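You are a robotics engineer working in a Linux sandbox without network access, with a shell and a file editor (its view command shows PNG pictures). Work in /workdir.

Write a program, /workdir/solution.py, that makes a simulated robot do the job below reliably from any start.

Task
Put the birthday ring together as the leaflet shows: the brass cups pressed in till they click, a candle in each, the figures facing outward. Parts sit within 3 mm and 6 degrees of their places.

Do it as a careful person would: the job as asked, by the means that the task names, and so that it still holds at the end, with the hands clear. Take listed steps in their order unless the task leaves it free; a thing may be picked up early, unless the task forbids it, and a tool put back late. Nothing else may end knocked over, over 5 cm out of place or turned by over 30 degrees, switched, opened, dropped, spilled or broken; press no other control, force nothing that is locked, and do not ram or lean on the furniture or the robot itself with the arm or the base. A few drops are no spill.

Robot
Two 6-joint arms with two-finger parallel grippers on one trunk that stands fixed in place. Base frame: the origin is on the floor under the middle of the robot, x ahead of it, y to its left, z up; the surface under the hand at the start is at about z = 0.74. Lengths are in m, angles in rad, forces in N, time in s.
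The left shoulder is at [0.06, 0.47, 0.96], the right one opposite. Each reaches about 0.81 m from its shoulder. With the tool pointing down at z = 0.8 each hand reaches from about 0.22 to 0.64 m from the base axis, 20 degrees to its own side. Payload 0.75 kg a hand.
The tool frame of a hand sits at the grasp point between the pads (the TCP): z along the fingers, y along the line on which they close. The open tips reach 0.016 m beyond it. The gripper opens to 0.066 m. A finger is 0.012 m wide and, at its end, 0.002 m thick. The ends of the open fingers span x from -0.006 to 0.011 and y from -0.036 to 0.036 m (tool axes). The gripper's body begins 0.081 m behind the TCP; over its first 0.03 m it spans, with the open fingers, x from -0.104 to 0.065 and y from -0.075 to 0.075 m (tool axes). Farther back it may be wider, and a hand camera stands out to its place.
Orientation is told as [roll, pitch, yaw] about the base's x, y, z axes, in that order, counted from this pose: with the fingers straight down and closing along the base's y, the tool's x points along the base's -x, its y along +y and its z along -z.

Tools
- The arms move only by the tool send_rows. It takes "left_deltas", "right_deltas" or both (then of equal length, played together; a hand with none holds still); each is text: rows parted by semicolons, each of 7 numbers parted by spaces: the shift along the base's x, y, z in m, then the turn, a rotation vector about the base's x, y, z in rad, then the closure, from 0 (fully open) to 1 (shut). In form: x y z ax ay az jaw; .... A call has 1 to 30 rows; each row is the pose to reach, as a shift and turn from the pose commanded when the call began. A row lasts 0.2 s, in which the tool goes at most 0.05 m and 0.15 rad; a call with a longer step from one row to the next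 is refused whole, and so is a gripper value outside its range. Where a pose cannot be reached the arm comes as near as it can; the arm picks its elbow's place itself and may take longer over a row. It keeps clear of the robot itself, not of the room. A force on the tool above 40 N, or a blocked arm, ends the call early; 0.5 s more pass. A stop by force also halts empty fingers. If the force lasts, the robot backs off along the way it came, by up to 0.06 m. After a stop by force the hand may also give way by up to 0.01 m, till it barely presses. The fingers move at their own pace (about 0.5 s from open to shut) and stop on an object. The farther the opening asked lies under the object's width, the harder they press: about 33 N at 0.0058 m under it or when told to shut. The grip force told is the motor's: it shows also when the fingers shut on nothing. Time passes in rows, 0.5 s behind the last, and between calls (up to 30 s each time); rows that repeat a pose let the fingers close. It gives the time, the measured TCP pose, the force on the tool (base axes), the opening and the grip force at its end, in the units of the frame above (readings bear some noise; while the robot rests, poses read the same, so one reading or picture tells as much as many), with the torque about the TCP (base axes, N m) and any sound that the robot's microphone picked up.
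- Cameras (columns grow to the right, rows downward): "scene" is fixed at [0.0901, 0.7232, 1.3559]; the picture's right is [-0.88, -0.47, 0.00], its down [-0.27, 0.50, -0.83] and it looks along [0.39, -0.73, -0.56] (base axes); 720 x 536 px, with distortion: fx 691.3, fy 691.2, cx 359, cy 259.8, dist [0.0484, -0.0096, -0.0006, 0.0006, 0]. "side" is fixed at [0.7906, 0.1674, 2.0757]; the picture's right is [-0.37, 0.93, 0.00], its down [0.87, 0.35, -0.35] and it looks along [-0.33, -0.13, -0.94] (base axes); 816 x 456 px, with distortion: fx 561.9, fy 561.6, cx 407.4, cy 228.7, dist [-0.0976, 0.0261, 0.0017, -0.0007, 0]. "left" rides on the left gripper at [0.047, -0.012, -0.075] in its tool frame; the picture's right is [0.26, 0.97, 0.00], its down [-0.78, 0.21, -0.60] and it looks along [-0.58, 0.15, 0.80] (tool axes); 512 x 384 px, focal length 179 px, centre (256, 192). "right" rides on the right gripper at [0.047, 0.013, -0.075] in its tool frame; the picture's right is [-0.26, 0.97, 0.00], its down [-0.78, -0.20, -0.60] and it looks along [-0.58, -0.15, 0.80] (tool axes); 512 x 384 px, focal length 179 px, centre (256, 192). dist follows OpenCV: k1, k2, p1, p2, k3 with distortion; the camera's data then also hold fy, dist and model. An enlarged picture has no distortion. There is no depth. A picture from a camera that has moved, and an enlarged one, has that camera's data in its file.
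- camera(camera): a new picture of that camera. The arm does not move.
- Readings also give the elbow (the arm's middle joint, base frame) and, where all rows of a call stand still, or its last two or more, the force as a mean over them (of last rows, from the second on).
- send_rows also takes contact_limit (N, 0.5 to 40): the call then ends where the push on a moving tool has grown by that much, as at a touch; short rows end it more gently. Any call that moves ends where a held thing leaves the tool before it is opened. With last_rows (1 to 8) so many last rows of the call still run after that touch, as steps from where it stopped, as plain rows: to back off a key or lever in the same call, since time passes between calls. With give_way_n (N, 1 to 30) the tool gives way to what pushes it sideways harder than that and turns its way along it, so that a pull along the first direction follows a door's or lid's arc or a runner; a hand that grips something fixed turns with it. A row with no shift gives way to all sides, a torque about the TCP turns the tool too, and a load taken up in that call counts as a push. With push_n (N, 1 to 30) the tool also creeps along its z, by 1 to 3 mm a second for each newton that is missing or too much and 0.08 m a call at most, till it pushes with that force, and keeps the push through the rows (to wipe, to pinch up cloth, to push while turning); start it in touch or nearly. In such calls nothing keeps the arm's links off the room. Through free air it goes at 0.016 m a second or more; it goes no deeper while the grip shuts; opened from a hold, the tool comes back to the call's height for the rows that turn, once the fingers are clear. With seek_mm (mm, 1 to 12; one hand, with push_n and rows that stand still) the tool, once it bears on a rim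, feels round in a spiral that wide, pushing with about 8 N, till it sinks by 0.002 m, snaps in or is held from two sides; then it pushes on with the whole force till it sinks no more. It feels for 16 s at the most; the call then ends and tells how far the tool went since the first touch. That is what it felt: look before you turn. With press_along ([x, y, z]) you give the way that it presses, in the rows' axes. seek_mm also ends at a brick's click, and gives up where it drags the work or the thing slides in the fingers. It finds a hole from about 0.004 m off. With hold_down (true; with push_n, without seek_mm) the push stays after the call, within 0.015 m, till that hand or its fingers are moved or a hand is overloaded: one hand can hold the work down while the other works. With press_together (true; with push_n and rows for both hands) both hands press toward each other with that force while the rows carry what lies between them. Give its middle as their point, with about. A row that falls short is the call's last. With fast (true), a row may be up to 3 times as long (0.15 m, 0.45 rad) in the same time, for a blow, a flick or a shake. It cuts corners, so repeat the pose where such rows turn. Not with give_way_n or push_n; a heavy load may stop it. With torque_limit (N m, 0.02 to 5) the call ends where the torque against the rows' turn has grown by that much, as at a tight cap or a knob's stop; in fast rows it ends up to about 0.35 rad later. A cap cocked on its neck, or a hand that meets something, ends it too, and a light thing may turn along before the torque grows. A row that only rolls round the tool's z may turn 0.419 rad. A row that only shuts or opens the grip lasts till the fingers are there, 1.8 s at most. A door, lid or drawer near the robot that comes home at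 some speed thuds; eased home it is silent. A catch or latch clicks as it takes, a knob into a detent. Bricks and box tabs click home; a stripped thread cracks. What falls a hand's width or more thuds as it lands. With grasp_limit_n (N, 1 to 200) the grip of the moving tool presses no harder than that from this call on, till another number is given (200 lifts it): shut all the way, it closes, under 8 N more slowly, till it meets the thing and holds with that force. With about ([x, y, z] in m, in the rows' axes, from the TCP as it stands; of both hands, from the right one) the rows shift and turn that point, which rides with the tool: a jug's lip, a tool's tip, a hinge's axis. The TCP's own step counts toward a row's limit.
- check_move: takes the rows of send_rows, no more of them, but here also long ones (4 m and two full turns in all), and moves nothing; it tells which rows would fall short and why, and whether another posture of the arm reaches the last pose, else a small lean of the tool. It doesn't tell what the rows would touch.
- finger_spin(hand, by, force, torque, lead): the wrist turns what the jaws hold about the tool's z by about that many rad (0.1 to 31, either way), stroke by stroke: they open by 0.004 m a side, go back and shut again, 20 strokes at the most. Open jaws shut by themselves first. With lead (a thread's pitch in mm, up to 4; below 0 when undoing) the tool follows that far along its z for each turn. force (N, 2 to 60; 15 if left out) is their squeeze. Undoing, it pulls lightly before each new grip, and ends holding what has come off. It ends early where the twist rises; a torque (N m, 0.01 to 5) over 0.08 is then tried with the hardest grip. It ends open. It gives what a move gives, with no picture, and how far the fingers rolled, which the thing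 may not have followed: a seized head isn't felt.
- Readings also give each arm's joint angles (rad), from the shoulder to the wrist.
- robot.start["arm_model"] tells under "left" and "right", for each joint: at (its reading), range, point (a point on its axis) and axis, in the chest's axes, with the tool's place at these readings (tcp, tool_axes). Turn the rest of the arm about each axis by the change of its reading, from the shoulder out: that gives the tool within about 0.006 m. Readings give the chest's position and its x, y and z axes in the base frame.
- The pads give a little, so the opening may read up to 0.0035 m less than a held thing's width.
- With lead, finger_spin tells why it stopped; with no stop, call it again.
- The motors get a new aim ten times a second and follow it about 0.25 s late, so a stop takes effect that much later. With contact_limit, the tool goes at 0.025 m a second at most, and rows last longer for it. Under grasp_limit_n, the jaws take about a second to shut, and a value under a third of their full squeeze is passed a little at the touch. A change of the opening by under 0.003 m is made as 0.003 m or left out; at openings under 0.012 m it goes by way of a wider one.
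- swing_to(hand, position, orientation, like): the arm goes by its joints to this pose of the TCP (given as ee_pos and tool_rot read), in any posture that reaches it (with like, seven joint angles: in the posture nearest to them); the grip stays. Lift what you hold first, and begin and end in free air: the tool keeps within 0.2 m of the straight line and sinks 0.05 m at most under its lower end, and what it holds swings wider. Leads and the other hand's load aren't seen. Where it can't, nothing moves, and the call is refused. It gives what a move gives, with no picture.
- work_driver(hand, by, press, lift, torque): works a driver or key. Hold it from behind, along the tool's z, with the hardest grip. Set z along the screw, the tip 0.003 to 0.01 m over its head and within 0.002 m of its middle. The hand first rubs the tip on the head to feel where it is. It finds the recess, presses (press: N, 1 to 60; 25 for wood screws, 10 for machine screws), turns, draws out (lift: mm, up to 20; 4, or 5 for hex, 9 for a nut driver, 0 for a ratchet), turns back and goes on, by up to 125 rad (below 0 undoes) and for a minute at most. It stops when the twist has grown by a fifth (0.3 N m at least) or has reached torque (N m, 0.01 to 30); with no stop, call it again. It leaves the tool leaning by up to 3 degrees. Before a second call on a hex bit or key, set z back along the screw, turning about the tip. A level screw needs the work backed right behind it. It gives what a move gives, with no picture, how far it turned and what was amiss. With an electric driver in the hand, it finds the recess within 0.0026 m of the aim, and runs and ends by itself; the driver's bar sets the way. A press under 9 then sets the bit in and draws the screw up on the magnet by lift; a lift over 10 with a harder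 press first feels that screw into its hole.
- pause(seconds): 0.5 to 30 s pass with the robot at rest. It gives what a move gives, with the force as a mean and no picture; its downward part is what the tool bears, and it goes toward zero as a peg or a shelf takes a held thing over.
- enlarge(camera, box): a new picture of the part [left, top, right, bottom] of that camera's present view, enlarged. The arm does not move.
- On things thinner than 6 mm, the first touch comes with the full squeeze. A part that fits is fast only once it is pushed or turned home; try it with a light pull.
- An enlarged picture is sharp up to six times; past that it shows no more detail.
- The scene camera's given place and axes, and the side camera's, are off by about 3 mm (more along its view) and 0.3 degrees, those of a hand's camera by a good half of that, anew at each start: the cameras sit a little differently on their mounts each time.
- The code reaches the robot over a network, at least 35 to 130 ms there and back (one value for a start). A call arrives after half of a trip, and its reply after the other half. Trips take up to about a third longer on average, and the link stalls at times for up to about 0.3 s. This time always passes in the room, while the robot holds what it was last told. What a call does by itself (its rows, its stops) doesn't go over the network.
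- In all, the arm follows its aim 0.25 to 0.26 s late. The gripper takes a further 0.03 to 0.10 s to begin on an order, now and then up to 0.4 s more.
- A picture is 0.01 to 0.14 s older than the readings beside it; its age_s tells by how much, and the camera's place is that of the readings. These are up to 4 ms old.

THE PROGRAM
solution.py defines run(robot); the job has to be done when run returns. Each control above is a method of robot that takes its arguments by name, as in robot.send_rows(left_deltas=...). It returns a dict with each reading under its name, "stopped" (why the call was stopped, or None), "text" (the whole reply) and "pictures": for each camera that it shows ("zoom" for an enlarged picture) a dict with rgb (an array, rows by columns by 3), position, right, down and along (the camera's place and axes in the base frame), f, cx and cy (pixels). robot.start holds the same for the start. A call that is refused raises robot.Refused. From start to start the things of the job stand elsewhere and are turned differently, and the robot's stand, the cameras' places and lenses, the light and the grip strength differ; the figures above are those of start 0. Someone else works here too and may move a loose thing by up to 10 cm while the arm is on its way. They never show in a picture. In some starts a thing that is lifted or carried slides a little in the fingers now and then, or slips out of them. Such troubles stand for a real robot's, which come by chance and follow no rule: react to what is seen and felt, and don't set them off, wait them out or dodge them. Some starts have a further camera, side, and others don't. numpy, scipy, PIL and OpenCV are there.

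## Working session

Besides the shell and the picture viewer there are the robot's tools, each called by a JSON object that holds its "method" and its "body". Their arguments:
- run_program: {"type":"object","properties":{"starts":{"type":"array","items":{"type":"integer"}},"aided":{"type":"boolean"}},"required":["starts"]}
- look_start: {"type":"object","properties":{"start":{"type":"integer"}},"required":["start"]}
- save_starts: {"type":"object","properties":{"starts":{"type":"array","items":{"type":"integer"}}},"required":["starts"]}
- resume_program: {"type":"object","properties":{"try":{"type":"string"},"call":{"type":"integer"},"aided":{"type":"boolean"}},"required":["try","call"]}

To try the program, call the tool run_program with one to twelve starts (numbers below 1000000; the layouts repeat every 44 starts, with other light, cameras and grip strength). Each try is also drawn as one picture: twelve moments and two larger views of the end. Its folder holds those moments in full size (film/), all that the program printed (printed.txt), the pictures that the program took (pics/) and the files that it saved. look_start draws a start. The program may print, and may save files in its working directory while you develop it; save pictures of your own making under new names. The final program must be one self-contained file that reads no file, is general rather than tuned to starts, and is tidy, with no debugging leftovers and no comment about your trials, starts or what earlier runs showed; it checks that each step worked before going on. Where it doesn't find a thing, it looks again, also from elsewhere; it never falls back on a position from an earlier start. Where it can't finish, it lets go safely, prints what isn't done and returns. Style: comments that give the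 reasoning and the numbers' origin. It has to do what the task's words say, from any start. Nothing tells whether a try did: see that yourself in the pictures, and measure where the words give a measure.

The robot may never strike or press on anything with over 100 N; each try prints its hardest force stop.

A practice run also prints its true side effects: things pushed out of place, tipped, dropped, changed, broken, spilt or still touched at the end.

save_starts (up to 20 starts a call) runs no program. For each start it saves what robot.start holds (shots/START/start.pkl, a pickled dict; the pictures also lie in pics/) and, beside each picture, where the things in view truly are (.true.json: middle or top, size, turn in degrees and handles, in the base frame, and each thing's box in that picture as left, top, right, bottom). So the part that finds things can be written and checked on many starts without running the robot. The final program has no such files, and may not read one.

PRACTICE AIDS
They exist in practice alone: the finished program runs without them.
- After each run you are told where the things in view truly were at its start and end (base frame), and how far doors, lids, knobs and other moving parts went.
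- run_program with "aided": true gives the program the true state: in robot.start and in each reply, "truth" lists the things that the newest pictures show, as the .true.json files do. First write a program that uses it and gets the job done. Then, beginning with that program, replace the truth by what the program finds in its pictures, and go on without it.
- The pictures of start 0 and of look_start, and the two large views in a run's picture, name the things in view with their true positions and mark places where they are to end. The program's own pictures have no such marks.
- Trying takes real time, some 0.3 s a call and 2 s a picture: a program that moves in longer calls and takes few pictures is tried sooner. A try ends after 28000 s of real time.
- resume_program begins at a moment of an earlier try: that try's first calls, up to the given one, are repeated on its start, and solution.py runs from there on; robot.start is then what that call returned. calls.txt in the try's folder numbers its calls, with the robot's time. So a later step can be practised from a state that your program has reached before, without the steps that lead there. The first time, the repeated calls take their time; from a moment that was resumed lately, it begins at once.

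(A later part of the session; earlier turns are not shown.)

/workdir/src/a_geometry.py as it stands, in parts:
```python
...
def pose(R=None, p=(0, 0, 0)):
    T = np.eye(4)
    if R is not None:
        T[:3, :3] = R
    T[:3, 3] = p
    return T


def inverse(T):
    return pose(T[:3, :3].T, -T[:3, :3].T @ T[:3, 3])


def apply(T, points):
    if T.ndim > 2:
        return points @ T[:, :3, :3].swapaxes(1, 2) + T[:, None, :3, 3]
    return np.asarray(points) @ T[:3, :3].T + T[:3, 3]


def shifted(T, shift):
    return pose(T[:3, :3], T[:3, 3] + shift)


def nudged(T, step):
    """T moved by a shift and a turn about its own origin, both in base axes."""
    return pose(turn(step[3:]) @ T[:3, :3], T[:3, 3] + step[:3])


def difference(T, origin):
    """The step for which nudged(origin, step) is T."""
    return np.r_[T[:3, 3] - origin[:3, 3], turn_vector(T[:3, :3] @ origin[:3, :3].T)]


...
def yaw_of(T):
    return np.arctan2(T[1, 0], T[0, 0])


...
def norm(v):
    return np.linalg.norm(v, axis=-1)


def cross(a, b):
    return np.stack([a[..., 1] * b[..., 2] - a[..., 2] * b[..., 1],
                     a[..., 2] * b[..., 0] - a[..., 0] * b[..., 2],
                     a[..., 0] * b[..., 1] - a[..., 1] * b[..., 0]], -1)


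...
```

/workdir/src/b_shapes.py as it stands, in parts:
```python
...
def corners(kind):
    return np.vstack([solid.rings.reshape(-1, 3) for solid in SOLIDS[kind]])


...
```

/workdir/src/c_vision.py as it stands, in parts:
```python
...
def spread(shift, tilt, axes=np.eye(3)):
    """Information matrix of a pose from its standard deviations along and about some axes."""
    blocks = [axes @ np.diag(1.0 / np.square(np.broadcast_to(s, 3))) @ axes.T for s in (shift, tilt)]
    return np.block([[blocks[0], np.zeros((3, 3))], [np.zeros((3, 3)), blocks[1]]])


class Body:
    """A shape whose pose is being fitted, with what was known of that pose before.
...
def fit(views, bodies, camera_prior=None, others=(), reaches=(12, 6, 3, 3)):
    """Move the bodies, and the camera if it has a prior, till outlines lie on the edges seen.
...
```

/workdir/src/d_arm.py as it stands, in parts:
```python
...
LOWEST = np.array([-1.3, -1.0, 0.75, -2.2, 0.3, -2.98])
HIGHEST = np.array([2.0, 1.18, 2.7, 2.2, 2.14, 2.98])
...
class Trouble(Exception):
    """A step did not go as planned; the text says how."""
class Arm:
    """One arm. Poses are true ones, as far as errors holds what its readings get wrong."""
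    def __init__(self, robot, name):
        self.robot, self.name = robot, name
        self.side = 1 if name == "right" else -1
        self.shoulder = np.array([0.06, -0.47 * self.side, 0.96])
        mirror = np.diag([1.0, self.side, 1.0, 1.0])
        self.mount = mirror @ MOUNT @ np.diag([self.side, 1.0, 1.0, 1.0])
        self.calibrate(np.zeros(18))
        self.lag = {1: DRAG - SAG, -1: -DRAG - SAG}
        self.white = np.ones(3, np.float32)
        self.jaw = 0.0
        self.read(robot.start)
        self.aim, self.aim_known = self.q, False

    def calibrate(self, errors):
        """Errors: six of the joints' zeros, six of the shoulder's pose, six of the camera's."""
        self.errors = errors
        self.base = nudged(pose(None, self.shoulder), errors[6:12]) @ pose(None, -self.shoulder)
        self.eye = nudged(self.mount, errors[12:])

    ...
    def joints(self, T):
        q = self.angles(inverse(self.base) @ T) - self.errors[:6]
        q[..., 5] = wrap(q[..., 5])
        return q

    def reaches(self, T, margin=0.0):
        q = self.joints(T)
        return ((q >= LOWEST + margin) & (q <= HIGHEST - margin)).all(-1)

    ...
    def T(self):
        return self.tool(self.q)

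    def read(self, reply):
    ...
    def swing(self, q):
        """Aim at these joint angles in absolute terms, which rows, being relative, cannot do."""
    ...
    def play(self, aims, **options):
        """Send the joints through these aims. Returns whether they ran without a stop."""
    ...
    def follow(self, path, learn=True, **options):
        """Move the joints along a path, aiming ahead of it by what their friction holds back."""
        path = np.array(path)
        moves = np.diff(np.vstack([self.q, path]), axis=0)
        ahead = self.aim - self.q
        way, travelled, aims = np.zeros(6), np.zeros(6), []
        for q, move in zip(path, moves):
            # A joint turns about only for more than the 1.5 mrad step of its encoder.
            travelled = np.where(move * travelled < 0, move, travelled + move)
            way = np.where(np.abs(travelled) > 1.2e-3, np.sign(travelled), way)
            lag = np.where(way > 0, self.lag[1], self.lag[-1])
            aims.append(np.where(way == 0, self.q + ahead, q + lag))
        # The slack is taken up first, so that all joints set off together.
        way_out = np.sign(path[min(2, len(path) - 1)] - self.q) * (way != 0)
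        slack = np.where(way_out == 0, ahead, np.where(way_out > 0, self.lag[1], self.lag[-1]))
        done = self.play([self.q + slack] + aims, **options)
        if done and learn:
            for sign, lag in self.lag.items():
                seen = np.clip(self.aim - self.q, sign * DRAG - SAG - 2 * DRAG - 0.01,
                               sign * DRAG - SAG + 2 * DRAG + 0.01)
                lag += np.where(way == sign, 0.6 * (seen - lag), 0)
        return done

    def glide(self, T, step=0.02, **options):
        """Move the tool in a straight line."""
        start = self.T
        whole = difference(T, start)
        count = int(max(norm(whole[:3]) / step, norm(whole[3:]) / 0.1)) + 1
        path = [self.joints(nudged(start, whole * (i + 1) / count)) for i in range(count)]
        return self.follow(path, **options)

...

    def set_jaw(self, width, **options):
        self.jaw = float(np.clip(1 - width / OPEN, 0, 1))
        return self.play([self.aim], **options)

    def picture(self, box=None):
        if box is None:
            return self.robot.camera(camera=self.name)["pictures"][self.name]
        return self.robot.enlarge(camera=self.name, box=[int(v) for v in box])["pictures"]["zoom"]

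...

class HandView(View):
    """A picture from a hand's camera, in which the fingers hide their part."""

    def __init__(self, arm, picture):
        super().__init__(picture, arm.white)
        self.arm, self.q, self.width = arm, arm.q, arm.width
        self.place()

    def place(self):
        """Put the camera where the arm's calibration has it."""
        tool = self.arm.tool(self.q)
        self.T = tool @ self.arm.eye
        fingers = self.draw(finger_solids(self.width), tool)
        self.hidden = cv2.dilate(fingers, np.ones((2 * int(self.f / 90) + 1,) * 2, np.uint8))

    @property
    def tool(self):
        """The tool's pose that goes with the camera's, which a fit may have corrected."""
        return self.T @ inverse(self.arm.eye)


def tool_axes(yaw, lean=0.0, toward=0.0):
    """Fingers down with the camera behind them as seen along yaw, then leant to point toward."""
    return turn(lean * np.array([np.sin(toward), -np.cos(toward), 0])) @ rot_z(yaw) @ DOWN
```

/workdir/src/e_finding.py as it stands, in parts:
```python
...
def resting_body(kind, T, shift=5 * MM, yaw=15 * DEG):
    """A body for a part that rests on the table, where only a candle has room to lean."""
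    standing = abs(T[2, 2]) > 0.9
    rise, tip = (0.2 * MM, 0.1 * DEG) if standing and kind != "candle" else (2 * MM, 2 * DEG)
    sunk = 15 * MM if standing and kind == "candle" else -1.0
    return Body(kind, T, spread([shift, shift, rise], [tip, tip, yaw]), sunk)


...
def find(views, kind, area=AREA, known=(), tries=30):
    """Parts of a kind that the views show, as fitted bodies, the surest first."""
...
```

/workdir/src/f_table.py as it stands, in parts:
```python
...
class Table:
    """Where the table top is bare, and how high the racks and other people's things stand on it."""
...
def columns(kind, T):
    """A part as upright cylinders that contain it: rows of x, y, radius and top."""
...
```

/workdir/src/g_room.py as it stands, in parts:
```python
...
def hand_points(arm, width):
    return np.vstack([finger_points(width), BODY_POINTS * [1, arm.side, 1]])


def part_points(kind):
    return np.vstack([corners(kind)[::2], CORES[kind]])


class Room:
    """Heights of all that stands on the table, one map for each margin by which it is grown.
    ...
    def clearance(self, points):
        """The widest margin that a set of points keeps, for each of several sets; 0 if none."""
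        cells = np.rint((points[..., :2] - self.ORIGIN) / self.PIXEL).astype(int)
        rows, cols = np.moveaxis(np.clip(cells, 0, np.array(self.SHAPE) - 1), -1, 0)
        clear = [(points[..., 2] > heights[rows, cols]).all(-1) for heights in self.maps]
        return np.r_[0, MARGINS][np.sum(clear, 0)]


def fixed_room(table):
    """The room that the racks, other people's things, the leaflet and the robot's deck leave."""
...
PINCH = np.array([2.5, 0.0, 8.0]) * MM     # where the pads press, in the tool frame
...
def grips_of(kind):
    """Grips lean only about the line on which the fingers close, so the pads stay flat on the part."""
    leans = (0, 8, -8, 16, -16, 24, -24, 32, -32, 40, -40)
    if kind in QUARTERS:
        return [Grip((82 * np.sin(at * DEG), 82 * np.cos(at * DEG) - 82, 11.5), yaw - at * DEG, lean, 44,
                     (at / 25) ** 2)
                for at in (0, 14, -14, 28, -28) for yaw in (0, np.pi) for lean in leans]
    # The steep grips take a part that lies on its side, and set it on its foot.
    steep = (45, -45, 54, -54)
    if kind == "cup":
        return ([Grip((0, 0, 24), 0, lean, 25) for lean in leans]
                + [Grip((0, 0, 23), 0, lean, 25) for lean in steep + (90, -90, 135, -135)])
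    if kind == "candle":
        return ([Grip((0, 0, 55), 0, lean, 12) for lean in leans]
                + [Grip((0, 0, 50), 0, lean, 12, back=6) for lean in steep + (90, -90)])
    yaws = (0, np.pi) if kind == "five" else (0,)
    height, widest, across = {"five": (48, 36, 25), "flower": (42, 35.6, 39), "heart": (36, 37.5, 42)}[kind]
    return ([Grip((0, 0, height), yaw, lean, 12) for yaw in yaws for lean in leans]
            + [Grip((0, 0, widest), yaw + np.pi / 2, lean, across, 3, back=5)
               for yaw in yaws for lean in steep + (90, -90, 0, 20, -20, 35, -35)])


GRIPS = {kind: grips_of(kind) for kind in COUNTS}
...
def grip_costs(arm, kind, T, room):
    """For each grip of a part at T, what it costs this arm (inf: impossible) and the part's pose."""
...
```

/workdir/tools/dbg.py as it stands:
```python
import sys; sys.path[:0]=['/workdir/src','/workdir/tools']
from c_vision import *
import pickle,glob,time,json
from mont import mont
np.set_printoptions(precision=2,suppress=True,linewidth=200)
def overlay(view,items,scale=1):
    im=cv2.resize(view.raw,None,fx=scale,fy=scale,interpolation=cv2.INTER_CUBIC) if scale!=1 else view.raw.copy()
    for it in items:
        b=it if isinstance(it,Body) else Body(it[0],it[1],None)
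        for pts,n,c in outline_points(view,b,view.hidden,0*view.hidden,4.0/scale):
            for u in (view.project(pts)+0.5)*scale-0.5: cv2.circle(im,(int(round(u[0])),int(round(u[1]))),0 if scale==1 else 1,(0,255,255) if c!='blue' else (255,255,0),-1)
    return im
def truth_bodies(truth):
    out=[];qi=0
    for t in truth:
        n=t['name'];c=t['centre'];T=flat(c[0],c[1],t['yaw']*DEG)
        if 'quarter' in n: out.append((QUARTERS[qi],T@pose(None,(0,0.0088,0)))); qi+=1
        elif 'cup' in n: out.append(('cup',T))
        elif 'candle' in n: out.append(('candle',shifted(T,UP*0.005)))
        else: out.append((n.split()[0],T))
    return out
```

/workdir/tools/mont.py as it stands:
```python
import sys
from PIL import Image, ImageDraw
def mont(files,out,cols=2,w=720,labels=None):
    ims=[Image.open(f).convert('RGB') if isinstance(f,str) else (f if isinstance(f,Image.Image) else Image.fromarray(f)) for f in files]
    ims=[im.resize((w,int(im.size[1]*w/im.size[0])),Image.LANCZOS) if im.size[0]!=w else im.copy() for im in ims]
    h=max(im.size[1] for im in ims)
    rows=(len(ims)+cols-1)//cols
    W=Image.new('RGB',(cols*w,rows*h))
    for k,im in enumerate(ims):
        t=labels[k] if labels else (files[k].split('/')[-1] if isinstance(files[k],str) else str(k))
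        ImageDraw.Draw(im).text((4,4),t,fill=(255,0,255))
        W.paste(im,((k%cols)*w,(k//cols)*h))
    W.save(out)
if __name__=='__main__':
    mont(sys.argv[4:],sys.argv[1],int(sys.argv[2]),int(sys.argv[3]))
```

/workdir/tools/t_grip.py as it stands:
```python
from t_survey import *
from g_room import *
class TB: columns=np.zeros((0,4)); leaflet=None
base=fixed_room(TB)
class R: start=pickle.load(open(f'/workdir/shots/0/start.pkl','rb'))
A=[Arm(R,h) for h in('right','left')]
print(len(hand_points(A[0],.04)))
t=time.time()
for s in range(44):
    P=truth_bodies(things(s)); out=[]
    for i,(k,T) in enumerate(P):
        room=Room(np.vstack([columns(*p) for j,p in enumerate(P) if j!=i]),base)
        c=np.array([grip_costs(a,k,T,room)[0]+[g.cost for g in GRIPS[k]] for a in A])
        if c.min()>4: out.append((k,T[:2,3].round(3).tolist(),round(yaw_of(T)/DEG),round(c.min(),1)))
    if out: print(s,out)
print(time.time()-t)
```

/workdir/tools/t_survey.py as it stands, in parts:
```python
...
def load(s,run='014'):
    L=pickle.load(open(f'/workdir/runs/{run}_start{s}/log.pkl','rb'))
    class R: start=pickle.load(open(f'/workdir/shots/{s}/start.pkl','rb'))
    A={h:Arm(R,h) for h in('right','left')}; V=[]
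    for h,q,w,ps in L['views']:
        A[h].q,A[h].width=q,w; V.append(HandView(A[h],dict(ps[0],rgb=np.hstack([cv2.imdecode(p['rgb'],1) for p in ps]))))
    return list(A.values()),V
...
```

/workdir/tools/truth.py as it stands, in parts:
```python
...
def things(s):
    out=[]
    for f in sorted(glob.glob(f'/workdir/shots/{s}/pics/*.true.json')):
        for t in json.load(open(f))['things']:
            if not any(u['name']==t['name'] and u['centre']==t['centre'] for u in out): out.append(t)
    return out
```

```bash
cd /workdir
python - <<'E'
s=open('src/d_arm.py').read()
s=s.replace('''        self.jaw = 0.0
        self.read(robot.start)
''','''        self.jaw = 0.0
        self.lens = [robot.start["pictures"][name][key] for key in ("f", "cx", "cy")]
        self.read(robot.start)
''')
a=s.index('    def glide('); b=s.index('    def set_jaw')
s=s[:a]+'''    def line(self, start, end, step=0.02):
        """Joint angles along a straight line between two poses, as near as the arm reaches."""
        whole = difference(end, start)
        count = int(max(norm(whole[:3]) / step, norm(whole[3:]) / 0.1)) + 1
        poses = np.array([nudged(start, whole * (i + 1) / count) for i in range(count)])
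        return list(np.clip(self.joints(poses), LOWEST - 0.08, HIGHEST + 0.04))

    def glide(self, T, step=0.02, **options):
        return self.follow(self.line(self.T, T, step), **options)

'''+s[b:]
a=s.index('    def picture('); b=s.index('class HandView')
s=s[:a]+'''    def picture(self, box):
        return self.robot.enlarge(camera=self.name, box=[int(v) for v in box])["pictures"]["zoom"]

    def wide_view(self):
        """The upper half of the camera's view, which the fingers leave free, at twice the size."""
        left, right = self.picture((0, 0, 256, 192)), self.picture((256, 0, 512, 192))
        return HandView(self, dict(left, rgb=np.hstack([left["rgb"], right["rgb"]])))

    def close_view(self, points, border=12 * MM):
        """A picture enlarged, by four times at most, to what lies round these points."""
        local = apply(inverse(self.T @ self.eye), points)
        depth = np.maximum(local[:, 2:], 0.03)
        f, size = self.lens[0], np.array([512, 384])
        low = np.clip(((local[:, :2] - border) / depth * f).min(0) + self.lens[1:], 0, size)
        high = np.clip(((local[:, :2] + border) / depth * f).max(0) + self.lens[1:], 0, size)
        extent = np.ceil(128 * max(((high - low) / size).max(), 0.25)) * np.array([4, 3])
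        corner = np.clip(np.rint((low + high - extent) / 2), 0, size - extent)
        return HandView(self, self.picture((*corner, *(corner + extent))))


def evenly(start, end):
    """Joint angles that go evenly from start to end."""
    count = int((np.abs(end - start) / [0.05, 0.05, 0.05, 0.09, 0.09, 0.09]).max()) + 1
    return list(np.linspace(start, end, count + 1)[1:])


'''+s[b:]
s=s.replace("lag += np.where(way == sign, 0.6 * (seen - lag), 0)","lag += np.where(way == sign, 0.3 * (seen - lag), 0)")
open('src/d_arm.py','w').write(s)
s=open('src/g_room.py').read()
s=s.replace("for at in (0, 14, -14, 28, -28) for yaw in (0, np.pi) for lean in leans]","for at in (0, 14, -14, 28, -28) for yaw in (0, np.pi) for lean in leans + (48, -48)]")
open('src/g_room.py','w').write(s)
E
cat > src/h_world.py <<'E'
from g_room import *


# ---------------------------------------------------------------- what the robot knows

# Where the right hand looks in a survey (the left one mirrors it): the point on the table, and the
# tool's yaw, lean and direction of lean in degrees. The postures differ in every joint, which the
# calibration needs, and they show each part of the table from several sides.
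SURVEY = [(0.27, -0.22, 0, 0, 0), (0.45, -0.30, -90, 0, 0), (0.47, -0.20, 20, 10, 30),
          (0.66, -0.32, 0, 25, 0), (0.48, -0.14, 90, 10, 0), (0.50, 0.14, 150, 35, 60),
          (0.30, 0.10, 30, 25, 80), (0.42, 0.02, -60, 20, 70), (0.74, -0.05, 10, 50, 20)]
PARK = (0.29, -0.45, 1.08)         # in front of the arm's own shoulder, over everything
# How far the calibrated camera may still lie from its true pose.
CAMERA_SPREAD = spread([1.5 * MM, 1.5 * MM, 2 * MM], 0.3 * DEG)


class Thing:
    """One of the ring's parts. Seated, it is in its place in the ring."""

    def __init__(self, kind, T):
        self.kind, self.T, self.seated = kind, T, False

    def body(self, shift=3 * MM, yaw=5 * DEG):
        if not self.seated or self.kind in QUARTERS:
            return resting_body(self.kind, self.T, shift, yaw)
        sunk = 22 * MM if self.kind == "candle" else 10.5 * MM
        return Body(self.kind, self.T, spread(shift, [2 * DEG, 2 * DEG, yaw]), sunk)


class World:
    """The arms and what they have seen, with moves that keep clear of all of it."""

    def __init__(self, robot):
        self.arms = [Arm(robot, name) for name in ("right", "left")]
        self.things, self.working = [], None
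        self.table = self.fixed = None

    def of_kind(self, *kinds):
        return [thing for thing in self.things if thing.kind in kinds]

    def known(self, *without):
        return [(thing.kind, thing.T) for thing in self.things if thing not in without]

    def room(self, *without):
        return Room(np.vstack([columns(*part) for part in self.known(*without)]), self.fixed)

    def parking(self, arm):
        return pose(DOWN, np.array(PARK) * [1, arm.side, 1])

    def tour(self):
        """Pictures of the whole table, taken with both hands from 0.29 m above it."""
        views = []
        for arm in self.arms:
            for x, y, yaw, lean, toward in SURVEY:
                R = tool_axes(yaw * DEG * arm.side, lean * DEG, toward * DEG * arm.side)
                place = np.array([x, y * arm.side, TABLE]) + R[:, 2] * 0.29 / R[2, 2] - R[:, 0] * 0.025
                arm.follow(evenly(arm.q, arm.joints(pose(R, place))))
                views.append(arm.wide_view())
            arm.follow(evenly(arm.q, arm.joints(self.parking(arm))))
        return views

    def survey(self):
        for arm in self.arms:
            arm.swing(arm.joints(self.parking(arm)))
        views = self.tour()
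        self.things = [Thing(part.kind, part.T) for part in calibrate(self.arms, views)]
        for kind in FIGURES + ("cup", "candle"):
            found = find(views, kind, known=self.known())
            self.things += [Thing(kind, body.T) for body in found[:COUNTS[kind]]]
        self.table = Table(views, self.known())
        self.fixed = fixed_room(self.table)

    def use(self, arm):
        """Only one arm is over the table at a time."""
        if self.working not in (None, arm):
            self.travel(self.working, self.parking(self.working))
        self.working = arm

    def travel(self, arm, goal, held=None, grip=None):
        """Up, across and down to a pose, as low as leaves room: what slips out should not fall far."""
        room, start = self.room(held), arm.T
        points = hand_points(arm, max(arm.width, OPEN * (1 - arm.jaw)))
        if held is not None:
            points = np.vstack([points, apply(grip, part_points(held.kind))])
        for rise in (0, 0.01, 0.02, 0.035, 0.05, 0.07, 0.09, 0.12, 0.16, 0.22):
            level = min(start[2, 3], goal[2, 3]) + rise
            first, last = (shifted(T, UP * max(level - T[2, 3], 0)) for T in (start, goal))
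            up, down = arm.line(start, first), arm.line(goal, last)[::-1] + [arm.joints(goal)]
            across = evenly(up[-1], down[0])
            checked = np.linspace(up[-1], down[0], 3 * len(across) + 1)
            swept = apply(np.array([arm.tool(q) for q in checked]), points)
            if swept[..., 2].min() > TABLE + 10 * MM and room.clearance(swept).min() >= 12 * MM:
                break
        path = up * int(level > start[2, 3]) + across + down[1:] * int(level > goal[2, 3])
        if not arm.follow(path):
            raise Trouble(f"the {arm.name} arm was stopped on its way")

    def measure(self, views, things, slack=4 * MM, held=None):
        """Fit things to pictures from one place. The poses returned are those at which the arm,
        going by its own calibration, will meet them; its errors so drop out of the next move."""
        arm = views[0].arm
        bodies = [thing.body(slack) for thing in things]
        others = self.known(*things, held and held[0]) + ([(held[0].kind, arm.T @ held[1])] if held else [])
        reach = slack * max(view.f / view.depth(things[0].T[:3, 3]) for view in views)
        fit(views, bodies, CAMERA_SPREAD, others, [r for r in (reach, reach / 2, reach / 4) if r > 4] + [4, 3])
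        own = arm.tool(views[0].q) @ inverse(views[0].tool)
        for view in views:
            view.place()
        return bodies, [own @ body.T for body in bodies]

    def measure_held(self, views, thing, grip, slack=2 * MM, sunk=-1.0):
        """Fit a held part; between the pads it can slide and swivel, but hardly move across them."""
        tool = views[0].tool
        axes = tool[:3, :3]
        prior = spread([slack, 0.4 * MM, slack / 2], [0.7 * DEG, slack / 0.04, 0.7 * DEG], axes)
        # The prior is meant for the pinch, and is carried over to the part's origin.
        lever = np.eye(6)
        lever[:3, 3:] = cross(np.eye(3), apply(tool, PINCH) - (tool @ grip)[:3, 3]).T
        body = Body(thing.kind, tool @ grip, lever.T @ prior @ lever, sunk)
        reach = 1.5 * slack * max(view.f for view in views) / 0.1
        fit(views, [body], None, (), [r for r in (reach, reach / 2, reach / 4) if r > 4] + [4, 3])
        return body, inverse(tool) @ body.T
E
cat > tools/exp.py <<'E'
# dev harness
import sys,pickle,os; sys.path[:0]=['/workdir/src','/workdir/tools']
from h_world import *
from dbg import overlay
np.set_printoptions(precision=1,suppress=True,linewidth=200)
F=open('log.txt','a')
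def log(*a): print(*a,file=F,flush=True)
N=[0]
def shot(view,items,tag=''):
    N[0]+=1; cv2.imwrite(f'o{N[0]:03d}{tag}.jpg',overlay(view,items)[...,::-1])
def save(w,name='world.pkl',**more):
    r=w.arms[0].robot; fx=w.fixed; w.fixed=None
    for a in w.arms: a.robot=None; a.reply=None
    pickle.dump((w,more),open(name,'wb')); w.fixed=fx
    for a in w.arms: a.robot=r
def restore(robot,path):
    w,more=pickle.load(open(path,'rb')); w.fixed=fixed_room(w.table)
    for a in w.arms: a.robot=robot; a.read(robot.start)
    return w,more
def mm(v): return np.array(v)*1000
E
cat > solution.py <<'E'
import sys; sys.path[:0]=['/workdir/tools']
from exp import *
def run(robot):
    w=World(robot); w.survey(); save(w)
    for t in w.things: log(t.kind,mm(t.T[:3,3]),round(yaw_of(t.T)/DEG))
E
```

```text
(no output)
```

{"method": "run_program", "body": {"starts": [0,29]}}

```text
start 0: the program ran to its end; ended at 99 s after 64 calls; force stops 0; side effects: none; picture: runs/015_start0/film.png
truly, at the start (base frame, m): ring quarter middle [0.537, 0.026, 0.749], turned -174.0 degrees; ring quarter middle [0.508, 0.255, 0.749], turned -63.0 degrees; ring quarter middle [0.338, -0.029, 0.749], turned 105.0 degrees; ring quarter middle [0.32, 0.249, 0.749], turned 37.0 degrees; birthday candle middle [0.562, -0.109, 0.785], turned 180.0 degrees; birthday candle middle [0.562, -0.148, 0.785], turned 180.0 degrees; birthday candle middle [0.562, -0.187, 0.785], turned 180.0 degrees; birthday candle middle [0.562, -0.226, 0.785], turned 180.0 degrees; birthday candle middle [0.562, -0.265, 0.785], turned 180.0 degrees; heart figure middle [0.348, -0.146, 0.764], turned 26.0 degrees; flower figure middle [0.517, -0.357, 0.768], turned 3.0 degrees; five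 figure middle [0.476, -0.051, 0.771], turned -64.0 degrees; brass candle cup middle [0.44, 0.129, 0.752], turned 69.0 degrees; brass candle cup middle [0.364, 0.139, 0.752], turned -6.0 degrees; brass candle cup middle [0.271, -0.258, 0.752], turned 144.0 degrees; brass candle cup middle [0.371, -0.336, 0.752], turned -170.0 degrees
truly, at the end (base frame, m): ring quarter middle [0.537, 0.026, 0.749], turned -174.0 degrees; ring quarter middle [0.508, 0.255, 0.749], turned -63.0 degrees; ring quarter middle [0.338, -0.029, 0.749], turned 105.0 degrees; ring quarter middle [0.32, 0.249, 0.749], turned 37.0 degrees; birthday candle middle [0.562, -0.109, 0.785], turned 180.0 degrees; birthday candle middle [0.562, -0.148, 0.785], turned 180.0 degrees; birthday candle middle [0.562, -0.187, 0.785], turned 180.0 degrees; birthday candle middle [0.562, -0.226, 0.785], turned 180.0 degrees; birthday candle middle [0.562, -0.265, 0.785], turned 180.0 degrees; heart figure middle [0.348, -0.146, 0.764], turned 26.0 degrees; flower figure middle [0.517, -0.357, 0.768], turned 3.0 degrees; five figure middle [0.476, -0.051, 0.771], turned -64.0 degrees; brass candle cup middle [0.44, 0.129, 0.752], turned 69.0 degrees; brass candle cup middle [0.364, 0.139, 0.752], turned -6.0 degrees; brass candle cup middle [0.271, -0.258, 0.752], turned 144.0 degrees; brass candle cup middle [0.371, -0.336, 0.752], turned -170.0 degrees

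start 29: the program ran to its end; ended at 96 s after 64 calls; force stops 0; side effects: none; picture: runs/015_start29/film.png
truly, at the start (base frame, m): ring quarter middle [0.47, -0.054, 0.749], turned 8.0 degrees; ring quarter middle [0.472, 0.058, 0.749], turned -16.0 degrees; ring quarter middle [0.234, 0.082, 0.749], turned -86.0 degrees; ring quarter middle [0.351, 0.221, 0.749], turned -177.0 degrees; birthday candle middle [0.505, -0.162, 0.785], turned -178.0 degrees; birthday candle middle [0.507, -0.201, 0.785], turned -178.0 degrees; birthday candle middle [0.508, -0.24, 0.785], turned -178.0 degrees; birthday candle middle [0.51, -0.279, 0.785], turned -178.0 degrees; birthday candle middle [0.512, -0.318, 0.785], turned -178.0 degrees; heart figure middle [0.225, -0.069, 0.764], turned 77.0 degrees; flower figure middle [0.276, -0.185, 0.768], turned -178.0 degrees; five figure middle [0.262, -0.244, 0.771], turned -142.0 degrees; brass candle cup middle [0.329, -0.176, 0.752], turned 16.0 degrees; brass candle cup middle [0.326, -0.249, 0.752], turned -173.0 degrees; brass candle cup middle [0.353, 0.134, 0.752], turned 42.0 degrees; brass candle cup middle [0.29, -0.069, 0.752], turned 5.0 degrees
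truly, at the end (base frame, m): ring quarter middle [0.47, -0.054, 0.749], turned 8.0 degrees; ring quarter middle [0.472, 0.058, 0.749], turned -16.0 degrees; ring quarter middle [0.234, 0.082, 0.749], turned -86.0 degrees; ring quarter middle [0.351, 0.221, 0.749], turned -177.0 degrees; birthday candle middle [0.505, -0.162, 0.785], turned -178.0 degrees; birthday candle middle [0.507, -0.201, 0.785], turned -178.0 degrees; birthday candle middle [0.508, -0.24, 0.785], turned -178.0 degrees; birthday candle middle [0.51, -0.279, 0.785], turned -178.0 degrees; birthday candle middle [0.512, -0.318, 0.785], turned -178.0 degrees; heart figure middle [0.225, -0.069, 0.764], turned 77.0 degrees; flower figure middle [0.276, -0.185, 0.768], turned -178.0 degrees; five figure middle [0.262, -0.244, 0.771], turned -142.0 degrees; brass candle cup middle [0.329, -0.176, 0.752], turned 16.0 degrees; brass candle cup middle [0.326, -0.249, 0.752], turned -173.0 degrees; brass candle cup middle [0.353, 0.134, 0.752], turned 42.0 degrees; brass candle cup middle [0.29, -0.069, 0.752], turned 5.0 degrees
```

```bash
cd /workdir && cat >> tools/exp.py <<'E'
def top_of(kind,T): return apply(T,corners(kind))[:,2].max()
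def choose(w,thing,goal,arms=None,only=lambda g:True):
    room=w.room(thing); best=None
    for a in arms or w.arms:
        c0,p0=grip_costs(a,thing.kind,thing.T,room); c1,p1=grip_costs(a,thing.kind,goal,room)
        c=c0+c1+[g.cost if only(g) else np.inf for g in GRIPS[thing.kind]]; i=c.argmin()
        if best is None or c[i]<best[0]: best=(c[i],a,GRIPS[thing.kind][i],p0[i],p1[i])
    log('choose',thing.kind,round(best[0],1),best[1].name,best[2].lean); return best[1:]
def region(kind,T): return apply(T,corners(kind))
def pick(w,a,thing,g,P):
    w.use(a); thing.T=P; tool=P@g.T; a.jaw=1-g.opening/OPEN
    lift=top_of(thing.kind,P)+15*MM-apply(tool,[0.0025,0,0.016])[2]
    w.travel(a,shifted(tool,UP*lift))
    v=a.close_view(region(thing.kind,P)); (b,),(L,)=w.measure([v],[thing],5*MM); shot(v,[(thing.kind,L)],'pick')
    log(' seen',round(b.score,2),b.matched,mm(difference(L,P)))
    thing.T=b.T; tool=L@g.T; a.glide(tool); log(' at',mm(difference(a.T,tool)))
    held=inverse(a.T)@L; a.set_jaw(0); log(' shut',mm(a.width),a.reply[a.name+'_finger_force'],mm(difference(a.T,tool)))
    n=inverse(g.T); pin=apply(inverse(n),PINCH); d=apply(held,pin)-PINCH; d[1]=0; held=shifted(n,d)
    a.glide(shifted(a.T,UP*0.03))
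    v=a.close_view(region(thing.kind,a.T@held)); b,h2=w.measure_held([v],thing,held); shot(v,[b],'held')
    log(' held',round(b.score,2),b.matched,mm(difference(h2,held)),'w',mm(a.width))
    return h2
def state(a,tag,ref):
    r=a.reply; log('  ',tag,mm(difference(a.T,ref)),'aim',mm(difference(a.tool(a.aim),ref)[:3]),'F',a.force,'w',mm(a.width),r['stopped'],{k:r[k] for k in r if 'sound' in k or 'heard' in k})
E
cat > solution.py <<'E'
import sys; sys.path[:0]=['/workdir/tools']
from exp import *
def run(robot):
    w,_=restore(robot,'/workdir/runs/015_start0/world.pkl'); a=w.arms[0]
    Q=w.of_kind('yellow')[0]; cup=min(w.of_kind('cup'),key=lambda t:norm(t.T[:2,3]-[.371,-.336]))
    seat=pose(None,HOLES[1]-UP*0.010)
    a,g,P,G=choose(w,cup,Q.T@seat,[a]); held=pick(w,a,cup,g,P)
    w.travel(a,shifted(G,UP*0.022)@inverse(held),cup,held)
    for i in range(2):
        v=a.close_view(np.vstack([region('cup',a.T@held),apply(G,[0,0,0.01])]),0.025)
        b,h2=w.measure_held([v],cup,held); log(' held',round(b.score,2),mm(difference(h2,held))); held=h2
        (q,),(L,)=w.measure([v],[Q],4*MM,(cup,held)); shot(v,[b,('yellow',L)],'over'); log(' Q',round(q.score,2),q.matched,mm(difference(L,Q.T)))
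        G=pose(G[:3,:3],(L@seat)[:3,3]); ref=G@inverse(held); state(a,'look',ref)
        a.glide(shifted(ref,UP*(0.014 if i==0 else 0.005))); state(a,'moved',ref)
    save(w,'w1.pkl',held=held,ref=ref)
    for i in range(14):
        T=shifted(a.tool(a.aim),-UP*0.003); ok=a.play([a.joints(T)]); state(a,'push',ref)
        if 'click' in a.reply['text'] or not ok: log(a.reply['text'],list(a.reply)); break
    v=a.close_view(np.vstack([region('cup',a.T@held),apply(G,[0,0,0.01])]),0.025)
    b,h2=w.measure_held([v],cup,held,sunk=.0105); log(' held',round(b.score,2),mm(difference(h2,held)))
    a.glide(a.T); state(a,'relax',ref)
    a.set_jaw(g.opening); state(a,'open',ref); a.glide(shifted(a.T,UP*0.03))
    cup.T=Q.T@seat; cup.seated=True
    v=a.close_view(region('cup',cup.T),0.03); bs,Ls=w.measure([v],[cup,Q]); shot(v,[('cup',Ls[0]),('yellow',Ls[1])],'end'); log([b.score for b in bs],mm(difference(Ls[0],Ls[1]@seat)))
    save(w,'w2.pkl')
E
```

```text
(no output)
```

{"method": "resume_program", "body": {"try": "015_start0", "call": 64}}

```text
start 0: the program ran to its end; ended at 127 s after 27 calls; force stops 1, the hardest at 40 N; side effects: none; picture: runs/016_start0/film.png
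truly, at the start (base frame, m): ring quarter middle [0.537, 0.026, 0.749], turned -174.0 degrees; ring quarter middle [0.508, 0.255, 0.749], turned -63.0 degrees; ring quarter middle [0.338, -0.029, 0.749], turned 105.0 degrees; ring quarter middle [0.32, 0.249, 0.749], turned 37.0 degrees; birthday candle middle [0.562, -0.109, 0.785], turned 180.0 degrees; birthday candle middle [0.562, -0.148, 0.785], turned 180.0 degrees; birthday candle middle [0.562, -0.187, 0.785], turned 180.0 degrees; birthday candle middle [0.562, -0.226, 0.785], turned 180.0 degrees; birthday candle middle [0.562, -0.265, 0.785], turned 180.0 degrees; heart figure middle [0.348, -0.146, 0.764], turned 26.0 degrees; flower figure middle [0.517, -0.357, 0.768], turned 3.0 degrees; five figure middle [0.476, -0.051, 0.771], turned -64.0 degrees; brass candle cup middle [0.44, 0.129, 0.752], turned 69.0 degrees; brass candle cup middle [0.364, 0.139, 0.752], turned -6.0 degrees; brass candle cup middle [0.271, -0.258, 0.752], turned 144.0 degrees; brass candle cup middle [0.371, -0.336, 0.752], turned -170.0 degrees
truly, at the end (base frame, m): ring quarter middle [0.537, 0.026, 0.749], turned -174.0 degrees; ring quarter middle [0.508, 0.255, 0.749], turned -63.0 degrees; ring quarter middle [0.338, -0.029, 0.749], turned 105.0 degrees; ring quarter middle [0.32, 0.249, 0.749], turned 37.0 degrees; birthday candle middle [0.562, -0.109, 0.785], turned 180.0 degrees; birthday candle middle [0.562, -0.148, 0.785], turned 180.0 degrees; birthday candle middle [0.562, -0.187, 0.785], turned 180.0 degrees; birthday candle middle [0.562, -0.226, 0.785], turned 180.0 degrees; birthday candle middle [0.562, -0.265, 0.785], turned 180.0 degrees; heart figure middle [0.348, -0.146, 0.764], turned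 26.0 degrees; flower figure middle [0.517, -0.357, 0.768], turned 3.0 degrees; five figure middle [0.476, -0.051, 0.771], turned -64.0 degrees; brass candle cup middle [0.44, 0.129, 0.752], turned 69.0 degrees; brass candle cup middle [0.364, 0.139, 0.752], turned -6.0 degrees; brass candle cup middle [0.271, -0.258, 0.752], turned 144.0 degrees; brass candle cup middle [0.344, -0.06, 0.762], turned -155.0 degrees
```

```bash
cd /workdir/runs/016_start0 && cat log.txt && rm -f /tmp/a.png && python ../../tools/mont.py /tmp/a.png 3 512 o0*.jpg
```

```text
choose cup 3.5 right 0
 seen 0.76 102 [ -1.4  -1.7  -1.8  -0.2   0.4 -10.3]
 at [ 0.7  0.5  1.1  2.3  1.2 -2.2]
 shut 23.8 33.1 [ 0.6  0.3  0.7  1.7  0.6 -8.1]
 held 0.78 87 [ -0.4  -0.7  -0.3   2.4 -37.6  -1.1] w 23.8
 held 0.9 [ 0.8  0.1 -0.7 -0.9 14.6  0.1]
 Q 0.91 154 [-1.  -0.7  0.6  0.5  0.3 -5.1]
   look [ -2.3   1.3  18.  -16.6  18.5  -4.1] aim [-0.5  2.  21.6] F [-1.8 -1.7  4.3] w 23.8 None {}
   moved [-0.4  1.1 11.4 -1.7  1.1 -0.9] aim [ 4.7  3.2 29.9] F [11.7 16.6 -2.5] w 23.8 None {}
 held 0.93 [ 0.2  0.1 -0.3 -0.4  1.7  0.2]
 Q 0.92 153 [-1.  -0.7  0.4  0.8  0.  -4.1]
   look [-0.5  0.9 11.9 -2.7  2.6 -1.1] aim [ 4.6  3.  30.4] F [11.7 16.6 -2.5] w 23.8 None {}
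   moved [ 0.5  0.2  3.5 -3.5  0.5 -0.4] aim [ 1.9 -1.2  5.4] F [3.1 4.6 5.2] w 23.8 None {}
   push [ 0.2 -0.1  0.2 -1.8 -0.5  0.5] aim [ 1.9 -1.2  2.4] F [2.8 5.1 5.7] w 23.8 None {}
   push [ 0.5  0.2 -0.2 -0.4 -1.7  1.8] aim [ 1.9 -1.2 -0.6] F [ 3.8  6.5 10.7] w 23.8 None {}
   push [ 0.4 -0.1 -0.2  0.3 -2.3  2. ] aim [ 1.9 -1.2 -3.6] F [ 5.   8.  14.2] w 23.8 None {}
   push [ 0.5  0.3 -0.5  3.9 -4.1  4.4] aim [ 1.9 -1.2 -6.6] F [ 4.6  7.5 18. ] w 23.599999999999998 None {}
   push [ 0.8  1.  -0.9  7.3 -4.5  6.6] aim [ 1.9 -1.2 -9.6] F [ 1.7  3.5 18.1] w 23.599999999999998 None {}
   push [ 1.2  1.9 -1.8 13.1 -6.9  7.3] aim [  1.9  -1.2 -12.6] F [-0.1  1.  19.2] w 23.2 None {}
   push [  2.3   2.5  -4.2  17.  -10.1   6.1] aim [  1.9  -1.2 -15.6] F [ 1.   3.5 18.3] w 22.1 None {}
   push [  2.8   3.2  -4.7  21.7 -14.1   4.8] aim [  1.9  -1.2 -18.6] F [ 2.   3.9 20.5] w 22.1 None {}
   push [  3.3   3.6  -4.9  22.4 -14.8   4.8] aim [  1.9  -1.2 -21.6] F [-0.9 -0.2 23.2] w 22.1 None {}
   push [  3.6   3.9  -6.1  25.4 -17.3   5.4] aim [  1.9  -1.2 -24.6] F [-1.3 -1.  26.1] w 22.1 None {}
   push [  3.4   3.3  -9.7  21.2 -15.7   7.6] aim [ 3.4  3.3 -9.7] F [-3.9 -5.3 -0.5] w 20.5 stopped in row 1 (right hand): the force on the tool passed its limit at 40 N (the readings are from after the stop); the commanded pose is now the measured one {}
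time: 123.5
left_ee_pos: [0.2855, 0.45, 1.0845]
left_tool_rot: [0.0, -0.011, 0.002]
left_ft_force: [1.6, -1.5, 1.1]
left_ft_torque: [0.09, 0.02, 0.03]
left_gripper_width: 0.0661
left_finger_force: 0.0
left_joint angles: [0.089, -0.442, 0.0, 1.922, 0.0, 1.651, 0.091]
left_elbow: [-0.0141, 0.4773, 1.2569]
right_ee_pos: [0.3489, -0.057, 0.7781]
right_tool_rot: [0.087, 0.014, 0.766]
right_ft_force: [-3.9, -5.3, -0.5]
right_ft_torque: [0.19, -0.35, 0.06]
right_gripper_width: 0.0205
right_finger_force: 33.1
right_joint angles: [0.925, 0.759, 0.0, 1.372, 0.105, 1.012, 0.105]
right_elbow: [0.2099, -0.2699, 1.1372]
right joints allow a turn about the tool's z of: [2.967, -3.142]
chest position: [0.0001, -0.0001, 0.96]
chest axes: [[1.0, 0.0, 0.0], [0.0, 1.0, 0.0], [0.0, 0.0, 1.0]]
stops so far: 1, the hardest at 40 N
stopped in row 1 (right hand): the force on the tool passed its limit at 40 N (the readings are from after the stop); the commanded pose is now the measured one ['stopped', 'text', 'time', 'left_ee_pos', 'left_tool_rot', 'left_ft_force', 'left_ft_torque', 'left_gripper_width', 'left_finger_force', 'left_joint angles', 'left_elbow', 'right_ee_pos', 'right_tool_rot', 'right_ft_force', 'right_ft_torque', 'right_gripper_width', 'right_finger_force', 'right_joint angles', 'right_elbow', "right joints allow a turn about the tool's z of", 'chest position', 'chest axes', 'stops so far', 'stopped in row 1 (right hand)', 'pictures']
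 held 0.3 [-1.2 -0.1 -0.2  0.3 -4.8 -0.1]
   relax [  3.3   3.6  -9.5  22.6 -14.4   5.5] aim [ 3.4  3.3 -9.7] F [-3.8 -4.1 -0.9] w 20.5 None {}
   open [  3.6   3.5  -9.6  24.  -15.6   6.8] aim [ 3.4  3.3 -9.7] F [6.1 6.1 0.2] w 38.5 None {}
[0.9210526315789473, 0.9354838709677419] [ 0.6 -0.1 -0.8  1.5 -1.4  6.7]
```

View /tmp/a.png

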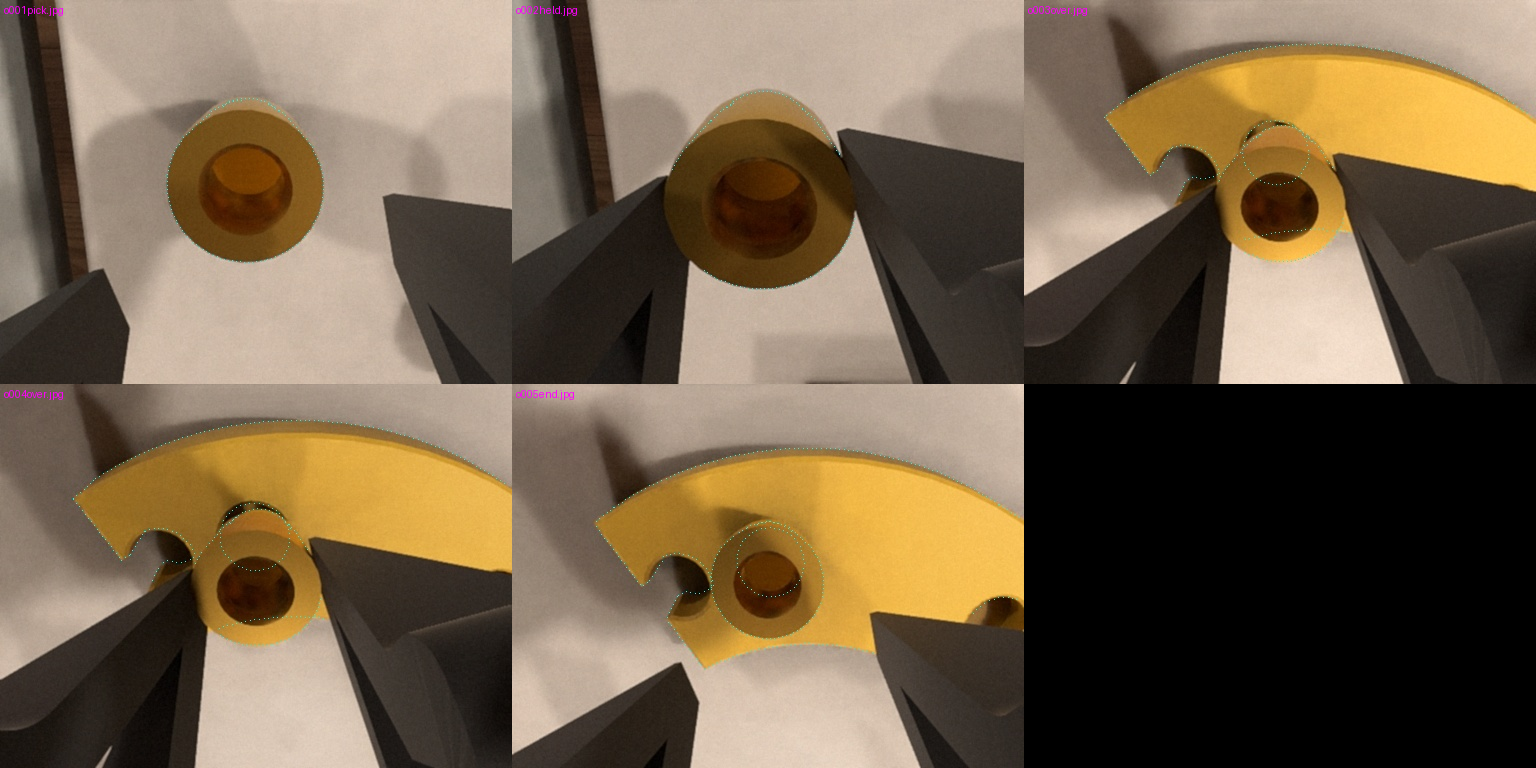

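```bash
cd /workdir/runs/016_start0 && tail -28 calls.txt | cut -c1-150; cd /workdir; cat >> tools/exp.py <<'E'
class Spy:
    """logs unusual reply lines"""
    USUAL=('time','left_','right_','chest','stops so far','right joints allow','left joints allow')
    def __init__(s,r): s.r=r; s.n=0
    def __getattr__(s,k):
        f=getattr(s.r,k)
        if not callable(f) or k=='Refused': return f
        def g(**kw):
            r=f(**kw); s.n+=1
            if k not in('camera','enlarge'):
                for l in r['text'].split('\n'):
                    if not l.startswith(s.USUAL): log('    >>',s.n,k,l[:300])
            return r
        return g
E
sed -i 's|    w,_=restore(robot,|    robot=Spy(robot); w,_=restore(robot,|; s|range(14)|range(2)|' solution.py
python - <<'E'
s=open('/workdir/solution.py').read()
a=s.index("    v=a.close_view(np.vstack([region('cup',a.T@held),apply(G,[0,0,0.01])]),0.025)\n    b,h2=w.measure_held([v],cup,held,sunk")
s=s[:a]+'''    a.glide(a.T); a.set_jaw(g.opening); state(a,'open',ref); a.glide(shifted(ref,UP*0.02)); a.set_jaw(0.017)
    top=shifted(ref,UP*0.009); a.glide(shifted(top,UP*.003)); state(a,'over',top)
    v=a.close_view(region('cup',G),0.02); shot(v,[],'tips')
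    for i in range(14):
        T=shifted(a.tool(a.aim),-UP*0.003); ok=a.play([a.joints(T)]); state(a,'push',top)
        if 'click' in a.reply['text'] or not ok: break
    v=a.close_view(region('cup',G),0.02); shot(v,[],'tips')
    a.glide(shifted(top,UP*0.02)); a.set_jaw(0.04)
    cup.T=Q.T@seat; cup.seated=True
    v=a.close_view(region('cup',cup.T),0.03); bs,Ls=w.measure([v],[cup,Q]); shot(v,[('cup',Ls[0]),('yellow',Ls[1])],'end'); log([b.score for b in bs],mm(difference(Ls[0],Ls[1]@seat)))
    save(w,'w2.pkl')
'''
open('/workdir/solution.py','w').write(s)
E
```

```text
64 99.4 s send_rows
65 103.6 s send_rows
66 103.7 s enlarge
67 104.9 s send_rows
68 105.9 s send_rows
69 107.1 s send_rows
70 107.2 s enlarge
71 112.0 s send_rows
72 112.2 s enlarge
73 113.2 s send_rows
74 113.3 s enlarge
75 114.4 s send_rows
76 115.2 s send_rows
77 116.0 s send_rows
78 116.8 s send_rows
79 117.6 s send_rows
80 118.4 s send_rows
81 119.2 s send_rows
82 120.0 s send_rows
83 120.8 s send_rows
84 121.6 s send_rows
85 122.4 s send_rows
86 123.5 s send_rows
87 123.6 s enlarge
88 124.6 s send_rows
89 125.6 s send_rows
90 126.8 s send_rows
91 126.9 s enlarge
```

{"method": "resume_program", "body": {"try": "015_start0", "call": 64}}

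```text
start 0: the program ran to its end; ended at 136 s after 37 calls; force stops 0; side effects: none; picture: runs/017_start0/film.png
truly, at the start (base frame, m): ring quarter middle [0.537, 0.026, 0.749], turned -174.0 degrees; ring quarter middle [0.508, 0.255, 0.749], turned -63.0 degrees; ring quarter middle [0.338, -0.029, 0.749], turned 105.0 degrees; ring quarter middle [0.32, 0.249, 0.749], turned 37.0 degrees; birthday candle middle [0.562, -0.109, 0.785], turned 180.0 degrees; birthday candle middle [0.562, -0.148, 0.785], turned 180.0 degrees; birthday candle middle [0.562, -0.187, 0.785], turned 180.0 degrees; birthday candle middle [0.562, -0.226, 0.785], turned 180.0 degrees; birthday candle middle [0.562, -0.265, 0.785], turned 180.0 degrees; heart figure middle [0.348, -0.146, 0.764], turned 26.0 degrees; flower figure middle [0.517, -0.357, 0.768], turned 3.0 degrees; five figure middle [0.476, -0.051, 0.771], turned -64.0 degrees; brass candle cup middle [0.44, 0.129, 0.752], turned 69.0 degrees; brass candle cup middle [0.364, 0.139, 0.752], turned -6.0 degrees; brass candle cup middle [0.271, -0.258, 0.752], turned 144.0 degrees; brass candle cup middle [0.371, -0.336, 0.752], turned -170.0 degrees
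truly, at the end (base frame, m): ring quarter middle [0.537, 0.026, 0.749], turned -174.0 degrees; ring quarter middle [0.508, 0.255, 0.749], turned -63.0 degrees; ring quarter middle [0.342, -0.023, 0.749], turned 107.0 degrees; ring quarter middle [0.32, 0.249, 0.749], turned 37.0 degrees; birthday candle middle [0.562, -0.109, 0.785], turned 180.0 degrees; birthday candle middle [0.562, -0.148, 0.785], turned 180.0 degrees; birthday candle middle [0.562, -0.187, 0.785], turned 180.0 degrees; birthday candle middle [0.562, -0.226, 0.785], turned 180.0 degrees; birthday candle middle [0.562, -0.265, 0.785], turned 180.0 degrees; heart figure middle [0.348, -0.146, 0.764], turned 26.0 degrees; flower figure middle [0.517, -0.357, 0.768], turned 3.0 degrees; five figure middle [0.476, -0.051, 0.771], turned -64.0 degrees; brass candle cup middle [0.44, 0.129, 0.752], turned 69.0 degrees; brass candle cup middle [0.364, 0.139, 0.752], turned -6.0 degrees; brass candle cup middle [0.271, -0.258, 0.752], turned 144.0 degrees; brass candle cup middle [0.349, -0.054, 0.761], turned -142.0 degrees
```

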